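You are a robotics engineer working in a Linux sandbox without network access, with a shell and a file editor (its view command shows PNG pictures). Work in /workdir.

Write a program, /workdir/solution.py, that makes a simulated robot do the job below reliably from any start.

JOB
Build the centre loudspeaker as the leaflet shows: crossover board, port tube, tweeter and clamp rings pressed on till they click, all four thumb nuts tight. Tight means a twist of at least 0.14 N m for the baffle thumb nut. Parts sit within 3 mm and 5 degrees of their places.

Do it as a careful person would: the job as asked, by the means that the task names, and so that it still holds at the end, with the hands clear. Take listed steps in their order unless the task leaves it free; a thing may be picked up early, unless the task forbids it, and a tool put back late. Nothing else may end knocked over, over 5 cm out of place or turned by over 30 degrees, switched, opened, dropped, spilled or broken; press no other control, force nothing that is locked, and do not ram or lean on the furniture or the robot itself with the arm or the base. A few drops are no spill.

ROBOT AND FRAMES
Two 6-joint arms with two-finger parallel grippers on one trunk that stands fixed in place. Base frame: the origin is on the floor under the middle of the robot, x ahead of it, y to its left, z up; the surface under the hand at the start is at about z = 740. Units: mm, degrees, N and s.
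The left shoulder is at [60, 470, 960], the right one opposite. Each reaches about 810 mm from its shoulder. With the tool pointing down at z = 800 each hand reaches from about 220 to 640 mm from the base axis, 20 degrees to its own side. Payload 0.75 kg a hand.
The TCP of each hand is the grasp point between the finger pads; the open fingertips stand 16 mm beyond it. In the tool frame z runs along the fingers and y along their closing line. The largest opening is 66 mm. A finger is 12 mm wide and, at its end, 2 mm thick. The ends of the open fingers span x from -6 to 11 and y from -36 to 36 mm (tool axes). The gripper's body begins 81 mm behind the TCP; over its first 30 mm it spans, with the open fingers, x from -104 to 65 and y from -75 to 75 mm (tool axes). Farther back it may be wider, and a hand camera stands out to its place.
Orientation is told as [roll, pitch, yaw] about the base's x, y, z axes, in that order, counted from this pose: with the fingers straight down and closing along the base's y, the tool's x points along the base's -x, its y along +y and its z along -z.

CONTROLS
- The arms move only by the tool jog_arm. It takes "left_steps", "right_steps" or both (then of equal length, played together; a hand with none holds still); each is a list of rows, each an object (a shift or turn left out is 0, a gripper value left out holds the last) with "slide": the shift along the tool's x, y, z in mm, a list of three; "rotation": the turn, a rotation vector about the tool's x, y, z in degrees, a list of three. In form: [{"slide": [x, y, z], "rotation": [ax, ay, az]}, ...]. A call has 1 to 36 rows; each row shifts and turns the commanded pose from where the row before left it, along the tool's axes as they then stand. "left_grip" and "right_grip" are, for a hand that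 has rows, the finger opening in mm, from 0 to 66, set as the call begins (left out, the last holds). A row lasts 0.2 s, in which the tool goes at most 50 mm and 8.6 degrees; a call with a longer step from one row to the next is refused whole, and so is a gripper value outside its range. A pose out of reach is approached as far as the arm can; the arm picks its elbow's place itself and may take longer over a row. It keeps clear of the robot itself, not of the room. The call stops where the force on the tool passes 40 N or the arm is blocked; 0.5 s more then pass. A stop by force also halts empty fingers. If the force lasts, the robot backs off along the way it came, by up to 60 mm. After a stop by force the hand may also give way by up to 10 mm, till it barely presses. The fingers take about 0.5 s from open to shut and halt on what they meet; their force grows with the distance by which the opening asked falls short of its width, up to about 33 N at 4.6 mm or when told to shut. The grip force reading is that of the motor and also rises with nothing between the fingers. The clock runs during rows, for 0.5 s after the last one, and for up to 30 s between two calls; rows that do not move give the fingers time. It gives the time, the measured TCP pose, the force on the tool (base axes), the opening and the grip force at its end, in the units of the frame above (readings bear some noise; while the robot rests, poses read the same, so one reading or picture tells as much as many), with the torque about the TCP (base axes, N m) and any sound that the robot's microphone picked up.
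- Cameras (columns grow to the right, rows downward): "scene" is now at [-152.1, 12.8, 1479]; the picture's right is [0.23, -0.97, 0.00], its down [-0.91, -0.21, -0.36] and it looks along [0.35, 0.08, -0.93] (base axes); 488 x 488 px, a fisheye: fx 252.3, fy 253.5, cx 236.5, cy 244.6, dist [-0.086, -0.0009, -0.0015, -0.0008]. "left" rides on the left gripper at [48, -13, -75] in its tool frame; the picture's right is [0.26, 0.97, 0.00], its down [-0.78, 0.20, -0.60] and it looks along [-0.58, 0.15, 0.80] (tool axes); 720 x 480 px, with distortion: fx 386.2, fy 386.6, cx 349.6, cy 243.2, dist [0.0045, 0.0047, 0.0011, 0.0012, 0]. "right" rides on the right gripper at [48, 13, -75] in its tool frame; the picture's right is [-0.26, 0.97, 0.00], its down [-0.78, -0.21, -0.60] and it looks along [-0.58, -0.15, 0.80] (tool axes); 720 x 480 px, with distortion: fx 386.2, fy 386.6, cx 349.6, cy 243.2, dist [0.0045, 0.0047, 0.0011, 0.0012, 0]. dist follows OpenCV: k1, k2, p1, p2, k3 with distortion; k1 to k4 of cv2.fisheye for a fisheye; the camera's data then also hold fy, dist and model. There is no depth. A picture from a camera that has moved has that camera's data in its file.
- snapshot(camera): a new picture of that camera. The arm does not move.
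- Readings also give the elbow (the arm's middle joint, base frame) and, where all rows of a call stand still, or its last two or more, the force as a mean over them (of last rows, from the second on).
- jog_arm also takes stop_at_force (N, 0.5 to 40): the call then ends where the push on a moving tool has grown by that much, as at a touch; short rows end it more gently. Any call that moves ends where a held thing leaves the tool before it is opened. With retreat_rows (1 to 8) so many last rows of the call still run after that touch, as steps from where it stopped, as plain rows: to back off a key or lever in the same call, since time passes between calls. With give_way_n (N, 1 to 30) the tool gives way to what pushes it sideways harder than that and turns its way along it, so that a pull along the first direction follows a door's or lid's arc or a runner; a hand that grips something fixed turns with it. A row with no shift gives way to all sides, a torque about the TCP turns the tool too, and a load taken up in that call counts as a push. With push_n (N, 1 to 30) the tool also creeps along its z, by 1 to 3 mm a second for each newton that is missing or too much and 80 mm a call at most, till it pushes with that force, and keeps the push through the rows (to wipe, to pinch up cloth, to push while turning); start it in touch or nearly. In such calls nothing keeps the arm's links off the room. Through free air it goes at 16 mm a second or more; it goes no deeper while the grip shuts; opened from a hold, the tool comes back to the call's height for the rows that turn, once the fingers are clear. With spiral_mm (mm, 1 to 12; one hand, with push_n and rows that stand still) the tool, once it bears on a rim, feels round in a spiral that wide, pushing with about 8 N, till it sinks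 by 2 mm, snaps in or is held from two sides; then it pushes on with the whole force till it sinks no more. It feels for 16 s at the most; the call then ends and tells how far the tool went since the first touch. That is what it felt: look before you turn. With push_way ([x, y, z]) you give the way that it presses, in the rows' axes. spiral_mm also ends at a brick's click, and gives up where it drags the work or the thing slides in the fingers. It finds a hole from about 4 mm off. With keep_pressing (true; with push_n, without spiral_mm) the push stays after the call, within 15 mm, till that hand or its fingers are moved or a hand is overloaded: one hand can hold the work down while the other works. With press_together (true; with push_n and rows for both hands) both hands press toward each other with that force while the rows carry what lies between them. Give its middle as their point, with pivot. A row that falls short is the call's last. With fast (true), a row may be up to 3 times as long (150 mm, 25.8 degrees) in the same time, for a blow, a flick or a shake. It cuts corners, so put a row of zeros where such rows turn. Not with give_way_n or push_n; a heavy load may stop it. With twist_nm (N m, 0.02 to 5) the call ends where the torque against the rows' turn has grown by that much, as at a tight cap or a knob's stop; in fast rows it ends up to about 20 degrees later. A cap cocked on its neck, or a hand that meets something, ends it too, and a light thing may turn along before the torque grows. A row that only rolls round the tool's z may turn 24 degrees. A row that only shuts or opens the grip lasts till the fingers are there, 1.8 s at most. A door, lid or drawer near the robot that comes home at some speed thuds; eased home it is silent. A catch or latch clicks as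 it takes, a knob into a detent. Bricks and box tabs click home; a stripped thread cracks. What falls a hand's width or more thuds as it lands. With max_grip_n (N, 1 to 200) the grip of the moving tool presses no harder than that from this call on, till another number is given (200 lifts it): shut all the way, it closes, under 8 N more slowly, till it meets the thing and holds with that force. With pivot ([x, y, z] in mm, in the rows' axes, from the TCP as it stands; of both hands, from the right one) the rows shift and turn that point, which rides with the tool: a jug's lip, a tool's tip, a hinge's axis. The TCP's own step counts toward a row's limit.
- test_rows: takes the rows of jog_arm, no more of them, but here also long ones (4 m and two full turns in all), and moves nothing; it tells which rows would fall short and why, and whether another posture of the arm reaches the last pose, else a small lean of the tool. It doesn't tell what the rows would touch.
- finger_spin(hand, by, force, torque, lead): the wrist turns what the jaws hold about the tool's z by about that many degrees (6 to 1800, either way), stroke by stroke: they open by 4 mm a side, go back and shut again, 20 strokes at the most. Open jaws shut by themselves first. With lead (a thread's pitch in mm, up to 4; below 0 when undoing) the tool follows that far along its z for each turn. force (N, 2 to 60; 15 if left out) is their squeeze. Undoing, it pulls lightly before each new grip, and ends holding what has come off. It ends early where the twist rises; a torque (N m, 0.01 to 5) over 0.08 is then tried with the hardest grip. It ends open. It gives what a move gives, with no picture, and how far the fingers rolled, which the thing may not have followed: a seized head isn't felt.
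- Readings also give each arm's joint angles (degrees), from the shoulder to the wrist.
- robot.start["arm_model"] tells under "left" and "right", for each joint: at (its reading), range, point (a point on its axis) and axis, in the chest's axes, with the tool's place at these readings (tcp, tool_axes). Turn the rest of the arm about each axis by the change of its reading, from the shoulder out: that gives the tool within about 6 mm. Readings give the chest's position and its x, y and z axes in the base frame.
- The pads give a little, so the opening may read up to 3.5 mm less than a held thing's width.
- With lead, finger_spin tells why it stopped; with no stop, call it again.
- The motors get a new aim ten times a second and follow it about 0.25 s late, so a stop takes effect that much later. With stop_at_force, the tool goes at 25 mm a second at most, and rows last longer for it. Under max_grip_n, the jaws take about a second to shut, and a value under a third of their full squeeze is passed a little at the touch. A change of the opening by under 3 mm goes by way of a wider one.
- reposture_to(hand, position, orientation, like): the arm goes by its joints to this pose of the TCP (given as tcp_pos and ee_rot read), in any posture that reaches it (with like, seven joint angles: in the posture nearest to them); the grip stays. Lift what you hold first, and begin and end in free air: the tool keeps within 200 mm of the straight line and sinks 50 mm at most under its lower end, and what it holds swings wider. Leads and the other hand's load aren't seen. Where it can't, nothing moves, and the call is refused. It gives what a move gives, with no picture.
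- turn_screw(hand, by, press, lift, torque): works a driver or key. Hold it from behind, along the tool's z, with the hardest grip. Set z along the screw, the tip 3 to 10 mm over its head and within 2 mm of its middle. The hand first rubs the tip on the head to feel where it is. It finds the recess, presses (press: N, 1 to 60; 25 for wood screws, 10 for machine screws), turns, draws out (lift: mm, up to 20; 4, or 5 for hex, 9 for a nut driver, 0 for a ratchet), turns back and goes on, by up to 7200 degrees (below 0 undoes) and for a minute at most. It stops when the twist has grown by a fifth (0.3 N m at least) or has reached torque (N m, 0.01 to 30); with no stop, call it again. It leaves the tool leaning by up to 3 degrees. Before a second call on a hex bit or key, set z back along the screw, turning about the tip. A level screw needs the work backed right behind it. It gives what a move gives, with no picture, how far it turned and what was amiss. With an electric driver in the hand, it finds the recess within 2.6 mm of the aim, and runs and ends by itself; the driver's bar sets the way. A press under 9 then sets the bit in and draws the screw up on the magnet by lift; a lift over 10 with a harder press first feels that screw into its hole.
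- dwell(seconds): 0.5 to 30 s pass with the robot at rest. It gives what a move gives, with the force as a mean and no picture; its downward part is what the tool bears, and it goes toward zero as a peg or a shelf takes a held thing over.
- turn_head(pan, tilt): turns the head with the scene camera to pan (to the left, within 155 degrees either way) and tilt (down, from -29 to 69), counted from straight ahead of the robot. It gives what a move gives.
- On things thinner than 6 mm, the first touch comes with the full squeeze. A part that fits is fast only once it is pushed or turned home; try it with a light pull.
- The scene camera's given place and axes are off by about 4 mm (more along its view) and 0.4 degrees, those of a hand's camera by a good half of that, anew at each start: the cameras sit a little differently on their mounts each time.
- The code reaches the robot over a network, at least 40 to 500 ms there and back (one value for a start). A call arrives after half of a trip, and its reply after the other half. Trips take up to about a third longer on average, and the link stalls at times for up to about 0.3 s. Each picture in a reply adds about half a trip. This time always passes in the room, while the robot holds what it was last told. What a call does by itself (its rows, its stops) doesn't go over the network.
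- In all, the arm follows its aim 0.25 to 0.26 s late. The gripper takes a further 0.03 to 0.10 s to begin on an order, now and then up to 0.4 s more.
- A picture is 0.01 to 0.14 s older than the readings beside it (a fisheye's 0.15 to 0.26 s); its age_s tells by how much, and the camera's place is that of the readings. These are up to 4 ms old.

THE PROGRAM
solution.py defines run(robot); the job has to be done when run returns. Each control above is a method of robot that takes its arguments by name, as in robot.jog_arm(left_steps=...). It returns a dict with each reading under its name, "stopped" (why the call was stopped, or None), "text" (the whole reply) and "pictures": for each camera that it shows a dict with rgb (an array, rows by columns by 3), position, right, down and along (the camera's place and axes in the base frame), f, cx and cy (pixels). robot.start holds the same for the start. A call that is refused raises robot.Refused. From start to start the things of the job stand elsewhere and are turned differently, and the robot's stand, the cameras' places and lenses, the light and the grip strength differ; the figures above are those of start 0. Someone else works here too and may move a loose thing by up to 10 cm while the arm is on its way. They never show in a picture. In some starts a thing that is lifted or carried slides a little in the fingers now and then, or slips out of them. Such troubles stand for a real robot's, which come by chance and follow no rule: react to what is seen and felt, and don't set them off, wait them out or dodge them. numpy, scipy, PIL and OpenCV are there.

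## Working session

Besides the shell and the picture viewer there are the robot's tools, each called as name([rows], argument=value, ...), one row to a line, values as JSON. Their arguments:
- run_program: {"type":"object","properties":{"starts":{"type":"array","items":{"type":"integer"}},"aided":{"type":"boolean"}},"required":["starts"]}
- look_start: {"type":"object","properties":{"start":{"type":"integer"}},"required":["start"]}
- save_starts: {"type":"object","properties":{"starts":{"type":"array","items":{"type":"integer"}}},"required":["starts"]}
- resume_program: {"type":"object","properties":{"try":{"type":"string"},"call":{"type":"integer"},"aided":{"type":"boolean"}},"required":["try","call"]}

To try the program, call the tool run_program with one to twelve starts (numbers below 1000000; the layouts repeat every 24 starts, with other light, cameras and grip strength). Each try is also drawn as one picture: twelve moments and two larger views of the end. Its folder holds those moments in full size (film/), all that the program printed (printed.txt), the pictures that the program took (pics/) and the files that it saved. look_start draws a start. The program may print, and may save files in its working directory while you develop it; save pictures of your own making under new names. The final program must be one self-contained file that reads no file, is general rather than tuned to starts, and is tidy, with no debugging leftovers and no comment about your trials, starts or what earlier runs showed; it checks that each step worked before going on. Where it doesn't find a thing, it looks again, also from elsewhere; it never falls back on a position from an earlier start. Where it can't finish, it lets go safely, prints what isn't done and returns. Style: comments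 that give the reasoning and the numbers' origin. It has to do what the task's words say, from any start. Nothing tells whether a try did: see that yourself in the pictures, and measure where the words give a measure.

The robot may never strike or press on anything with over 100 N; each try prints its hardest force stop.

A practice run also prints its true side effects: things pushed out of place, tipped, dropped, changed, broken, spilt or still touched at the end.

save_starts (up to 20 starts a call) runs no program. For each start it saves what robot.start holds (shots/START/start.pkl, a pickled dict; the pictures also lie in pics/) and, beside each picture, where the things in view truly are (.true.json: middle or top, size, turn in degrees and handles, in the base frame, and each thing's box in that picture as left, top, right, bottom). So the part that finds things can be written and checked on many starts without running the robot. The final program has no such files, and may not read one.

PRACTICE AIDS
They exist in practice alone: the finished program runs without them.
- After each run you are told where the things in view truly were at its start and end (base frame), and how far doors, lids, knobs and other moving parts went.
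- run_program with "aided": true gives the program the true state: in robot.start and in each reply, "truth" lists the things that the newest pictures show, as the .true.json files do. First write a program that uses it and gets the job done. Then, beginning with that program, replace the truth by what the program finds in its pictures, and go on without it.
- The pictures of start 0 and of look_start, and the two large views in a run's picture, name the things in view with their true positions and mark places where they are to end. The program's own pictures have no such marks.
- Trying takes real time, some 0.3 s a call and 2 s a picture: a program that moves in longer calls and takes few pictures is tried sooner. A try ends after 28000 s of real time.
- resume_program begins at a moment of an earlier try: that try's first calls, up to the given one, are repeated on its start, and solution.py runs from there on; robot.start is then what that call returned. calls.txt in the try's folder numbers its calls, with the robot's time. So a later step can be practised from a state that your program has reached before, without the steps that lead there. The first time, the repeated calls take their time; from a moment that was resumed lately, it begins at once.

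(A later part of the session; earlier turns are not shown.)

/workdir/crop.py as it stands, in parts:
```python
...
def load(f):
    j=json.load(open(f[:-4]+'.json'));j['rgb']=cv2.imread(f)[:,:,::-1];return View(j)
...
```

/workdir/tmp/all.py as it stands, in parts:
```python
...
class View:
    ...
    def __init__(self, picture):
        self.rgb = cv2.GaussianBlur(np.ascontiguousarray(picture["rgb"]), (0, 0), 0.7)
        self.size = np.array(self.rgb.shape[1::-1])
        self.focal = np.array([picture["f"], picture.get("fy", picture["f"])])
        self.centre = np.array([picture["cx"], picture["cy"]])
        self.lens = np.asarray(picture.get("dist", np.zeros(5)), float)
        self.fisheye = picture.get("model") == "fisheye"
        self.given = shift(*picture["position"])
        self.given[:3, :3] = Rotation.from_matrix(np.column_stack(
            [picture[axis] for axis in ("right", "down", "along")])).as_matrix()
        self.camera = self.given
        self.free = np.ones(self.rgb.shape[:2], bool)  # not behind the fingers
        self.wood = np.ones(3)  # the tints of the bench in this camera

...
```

View /workdir/tmp/m.png

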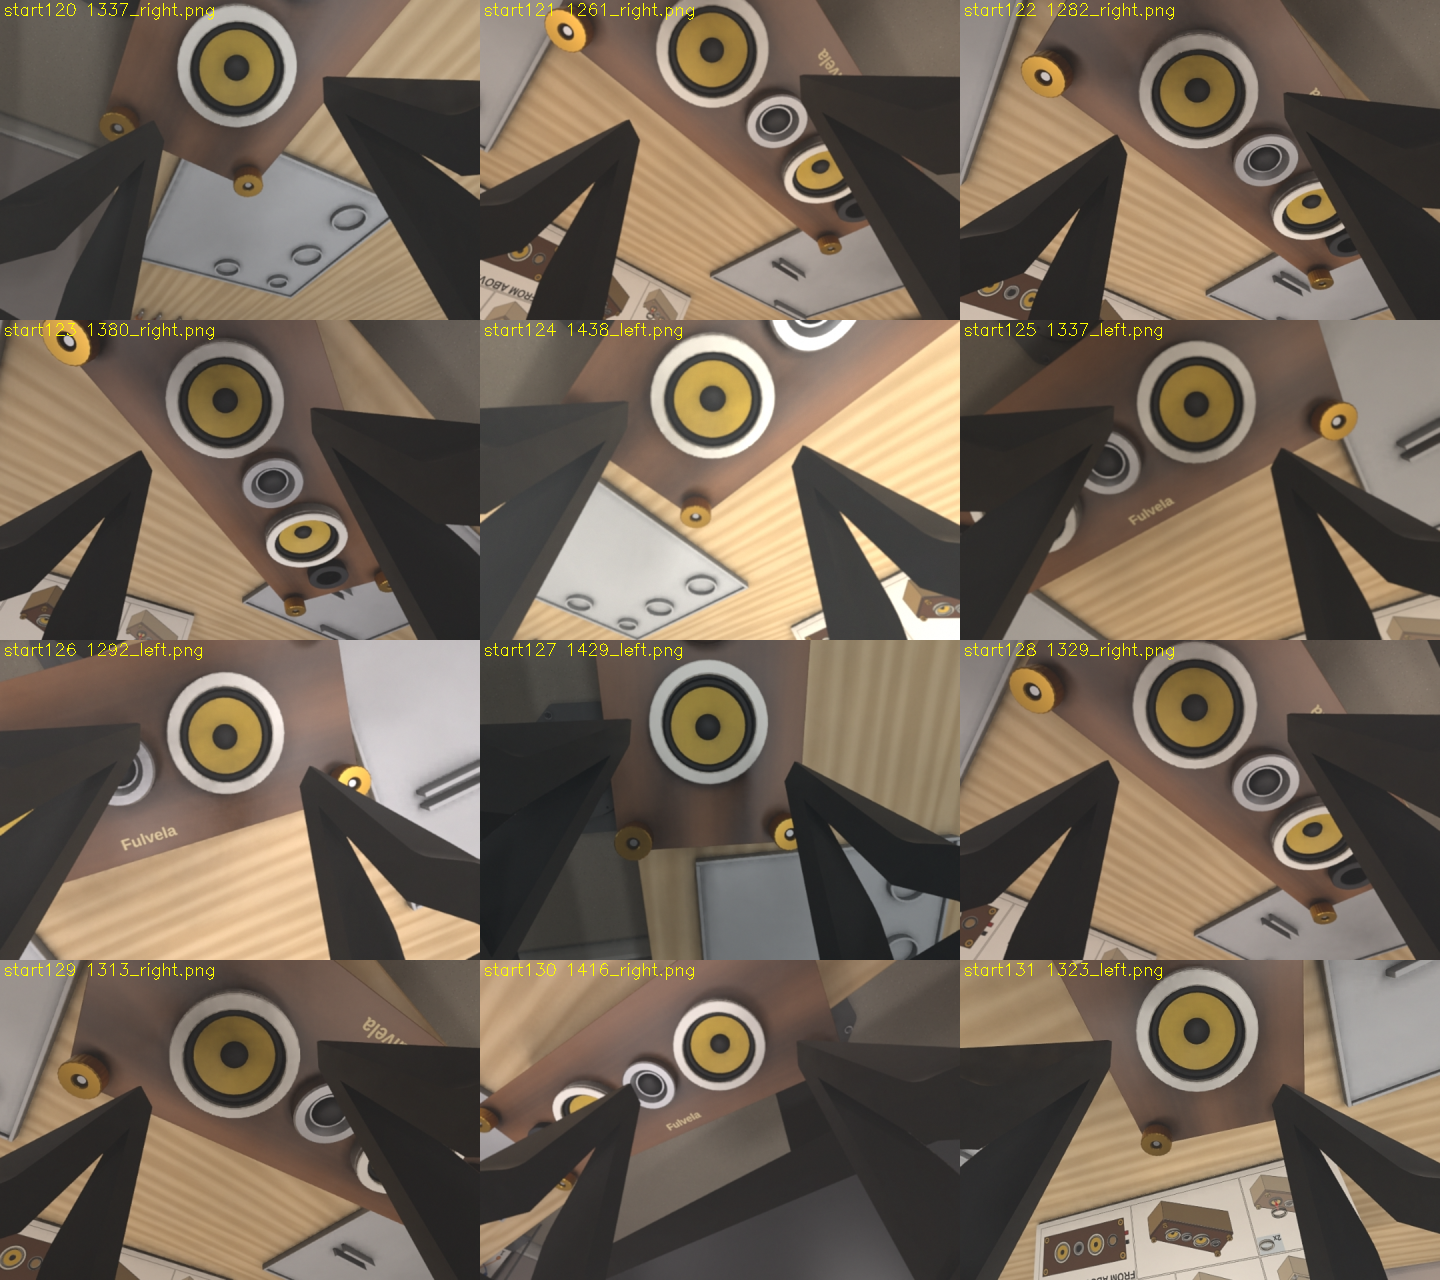

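View /workdir/tmp/m_in.png

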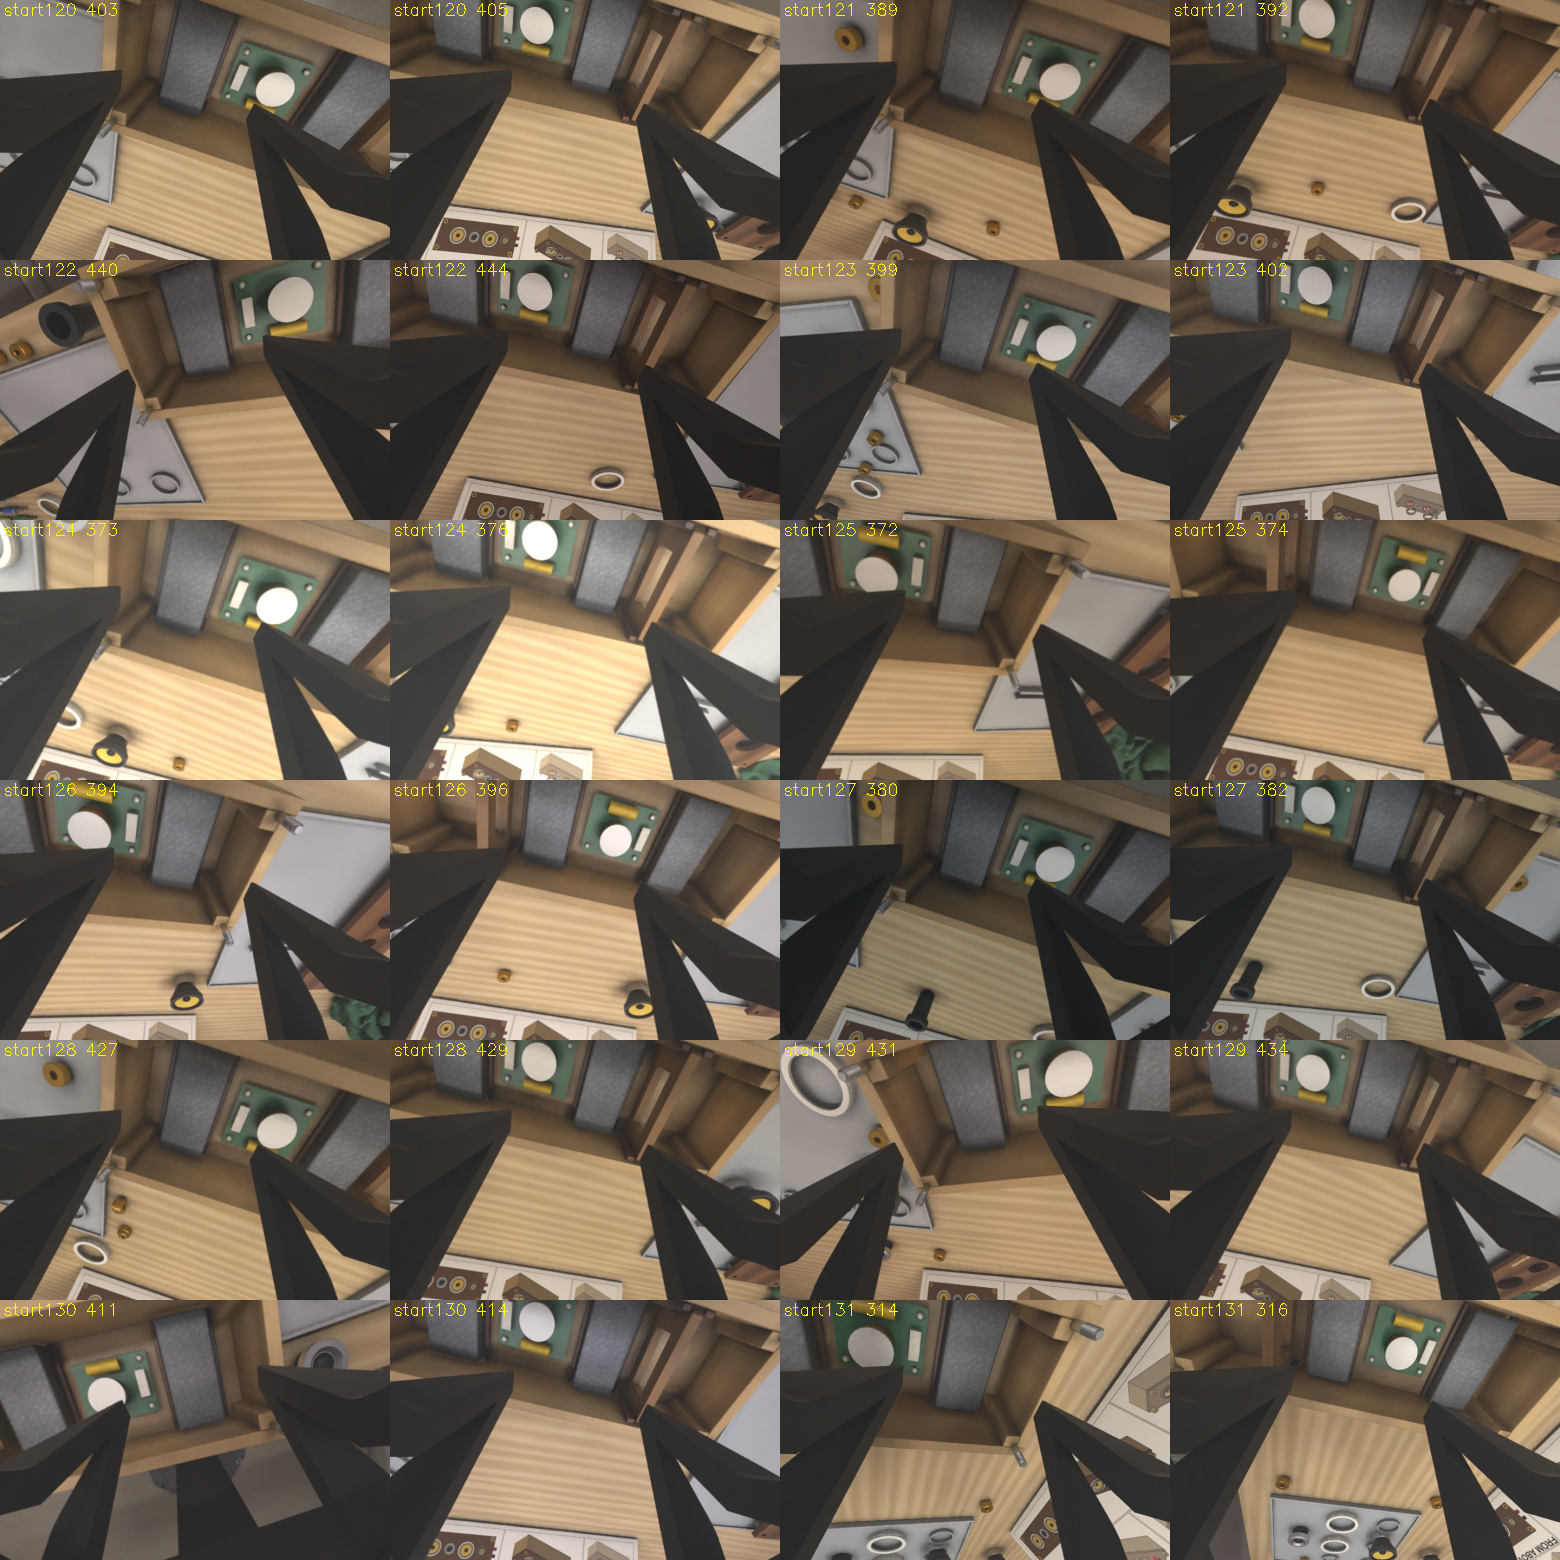

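```bash
cd /workdir && ls runs/039_start120/film; python3 - <<'E'
import cv2,glob,numpy as np
T=[]
for d in sorted(glob.glob('runs/039_start*')):
    im=cv2.imread(d+'/film.png');print(im.shape);break
E
head -5 runs/039_start125/calls.txt | cut -c1-250; grep -n "twist_nm" runs/039_start125/calls.txt | cut -c1-60 | awk '{printf "%s ", $1}'
```

```text
00_0s.png
01_61s.png
02_127s.png
03_262s.png
04_405s.png
05_627s.png
06_864s.png
07_1135s.png
08_1402s.png
09_1730s.png
10_2142s.png
11_2569s.png
(1000, 1280, 3)
1 3.9 s jog_arm
2 7.7 s jog_arm
3 9.2 s turn_head
4 10.5 s dwell
5 10.8 s snapshot
```

View /workdir/runs/039_start125/film.png

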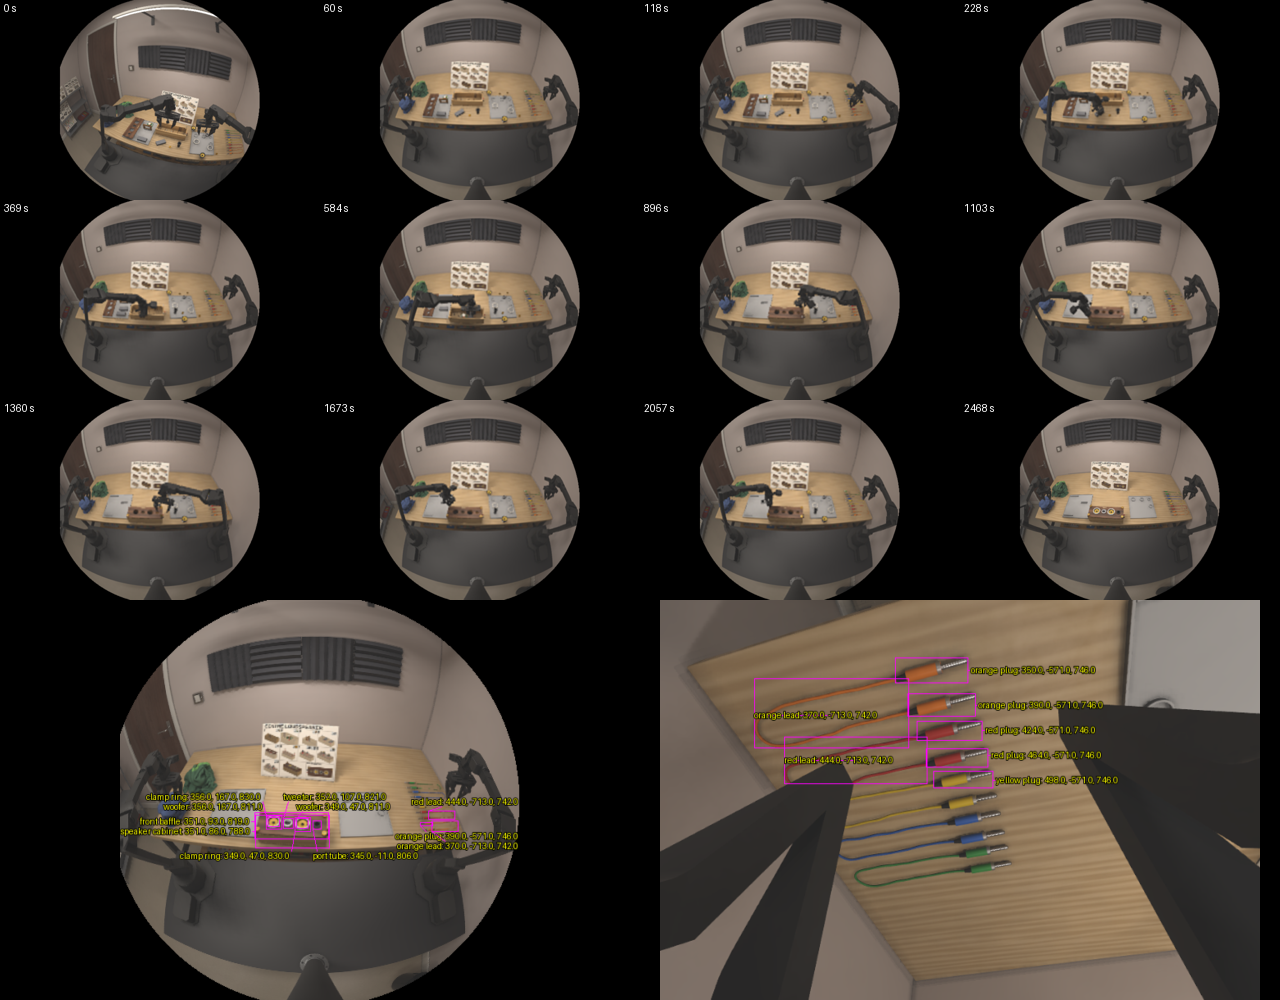

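```bash
cd /workdir && cat > nutm.py <<'E'
"""nutm.py RUN : for each stud, the last close picture of it (cabinet place from the run's report)"""
import sys,glob,cv2,json,numpy as np
B={120:(386,82,-94),121:(337,45,-91),122:(353,24,-97),123:(388,47,-113),124:(343,191,-88),125:(351,93,87),126:(364,79,81),127:(351,178,-92),128:(296,62,-92),129:(357,13,-82),130:(358,61,-101),131:(375,220,-7)}
num=lambda f:int(f.split('/')[-1].split('_')[0]);T=[]
for s,(x,y,a) in B.items():
    fs=[f for f in sorted(glob.glob(f'runs/{sys.argv[1]}_start{s}/pics/*.png'),key=num) if 'scene' not in f and num(f)>400]
    J=[json.load(open(f[:-4]+'.json')) for f in fs]
    for sx,sy in ((-1,-1),(1,1),(-1,1),(1,-1)):
        c=complex(x,y)+np.exp(1j*np.radians(a))*complex(134.2*sx,44.1*sy);P=np.array([c.real,c.imag,835])
        near=[]
        for f,j in zip(fs,J):
            p,al=np.array(j['position']),np.array(j['along']);d=P-p;loc=np.array([d@j['right'],d@j['down'],d@al])
            if loc[2]<150 and abs(loc[0])<28 and -60<loc[1]<20: near.append((f,loc))
        f,loc=near[-1];im=cv2.imread(f)[20:290,220:490];im=cv2.resize(im,(200,200),interpolation=cv2.INTER_AREA)
        cv2.putText(im,'%d #%d (%d)'%(s,num(f),len(near)),(3,15),0,.5,(0,255,255),1);T.append(im)
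        if s==125: print([num(f) for f,_ in near])
cv2.imwrite('tmp/m.png',np.vstack([np.hstack(T[i:i+8]) for i in range(0,len(T),8)]))
E
python3 nutm.py 039
```

```text
[416, 418, 422, 426, 428, 432, 442, 452, 461, 472, 483, 492, 529, 531, 535, 547]
[583, 586, 590, 594, 596, 600, 609, 620, 630, 637, 647, 654, 693, 711]
[726, 728, 733, 738, 740, 744, 753, 761, 770, 779, 790, 797, 835, 850]
[884, 886, 894, 898, 902, 904, 908, 918, 928, 938, 948, 956, 967, 1004, 1077, 1081, 1099]
```

View /workdir/tmp/m.png

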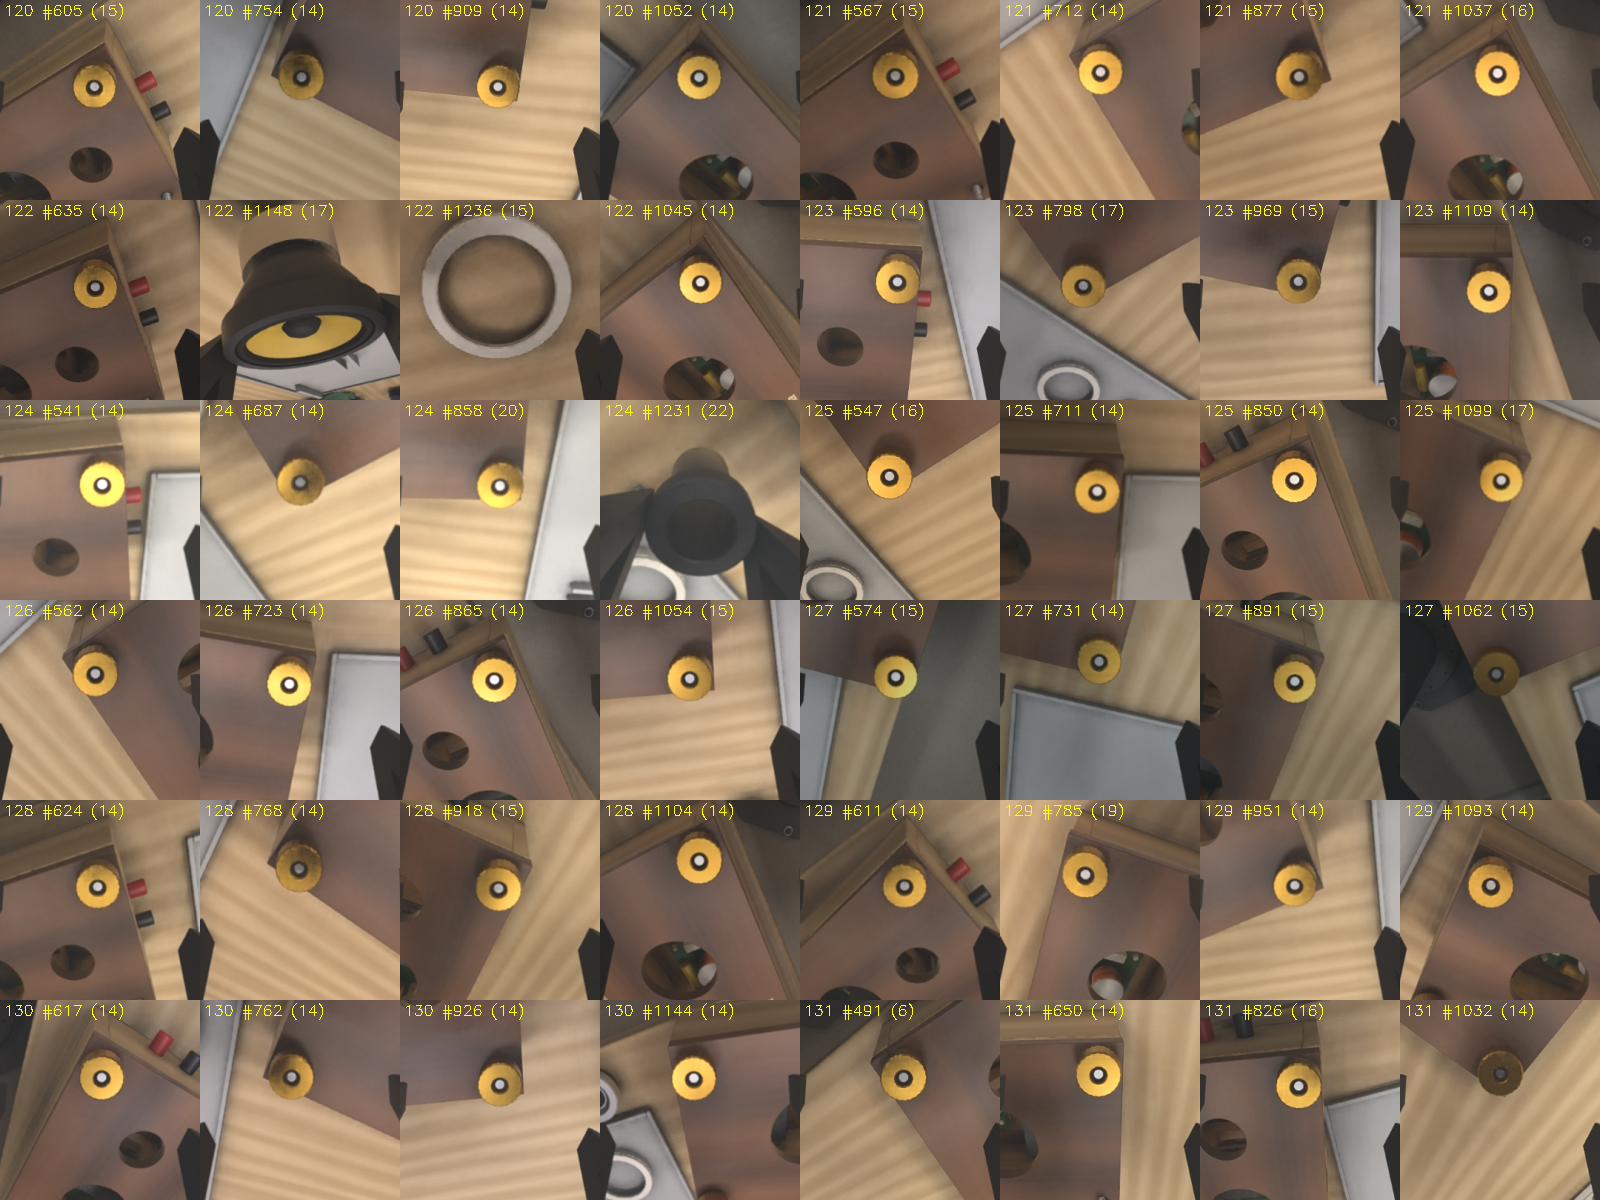

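```bash
cd /workdir && python3 - <<'E'
import glob,cv2,numpy as np
num=lambda f:int(f.split('/')[-1].split('_')[0]);T=[]
def add(s,lo,hi,n):
    fs=[f for f in sorted(glob.glob(f'runs/039_start{s}/pics/*.png'),key=num) if lo<=num(f)<=hi]
    for f in [fs[i] for i in np.unique(np.linspace(0,len(fs)-1,n).round().astype(int))]:
        im=cv2.resize(cv2.imread(f),(330,220),interpolation=cv2.INTER_AREA);cv2.putText(im,'%d #%d'%(s,num(f)),(3,15),0,.5,(0,255,255),1);T.append(im)
add(124,1050,1135,5);add(125,492,547,5);add(125,967,1099,5);add(123,1110,1150,10)
T+=[T[0]*0]*(-len(T)%5)
cv2.imwrite('tmp/m.png',np.vstack([np.hstack(T[i:i+5]) for i in range(0,len(T),5)]))
E
cmp solution.py runs/039_start125/solution.py && echo same; grep -nE "open\(|pickle|truth|import " solution.py; grep -niE "#.*(start|trial|earlier run|experiment)|print\(" solution.py; sed -n 1,45p solution.py
```

```text
same
13:import collections
14:import contextlib
15:import copy
16:import functools
17:import itertools
18:import re
20:import cv2
21:import numpy as np
22:from scipy.spatial.transform import Rotation
334:# The arm's joints. The link lengths are those of robot.start["arm_model"].
3082:            print(f"Trying again: {trouble}.")
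3105:        print("The loudspeaker is built.")
3107:        print(f"Stopped: {error}. Not done: {', '.join(kind.name for kind, _ in steps)}.")
"""Build the centre loudspeaker in the order of its leaflet.

The board, the brace and two felt pads go into the cabinet; the baffle goes on
with four thumb nuts; then come the tweeter, the port tube, two woofers and two
clamp rings.

The arms' readings are millimetres and degrees off, and the parts have about a
millimetre of play. So every thing is found by fitting a model of its edges to
the pictures, and each part is measured in the hand together with its seat.
Each step is checked by sight, touch, click or twist, and tried again if need be.
"""

import collections
import contextlib
import copy
import functools
import itertools
import re

import cv2
import numpy as np
from scipy.spatial.transform import Rotation

# ----------------------------------------------------------------------------
# Geometry. Poses are 4 x 4 matrices; lengths are mm and angles degrees.
# ----------------------------------------------------------------------------

EX, EY, EZ = np.eye(3)


def rot(vector):
    """Pose that turns by a rotation vector."""
    pose = np.eye(4)
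    pose[:3, :3] = cv2.Rodrigues(np.radians(np.asarray(vector, float)))[0]
    return pose


def ry(angle):
    return rot(EY * angle)


def rz(angle):
    return rot(EZ * angle)
```

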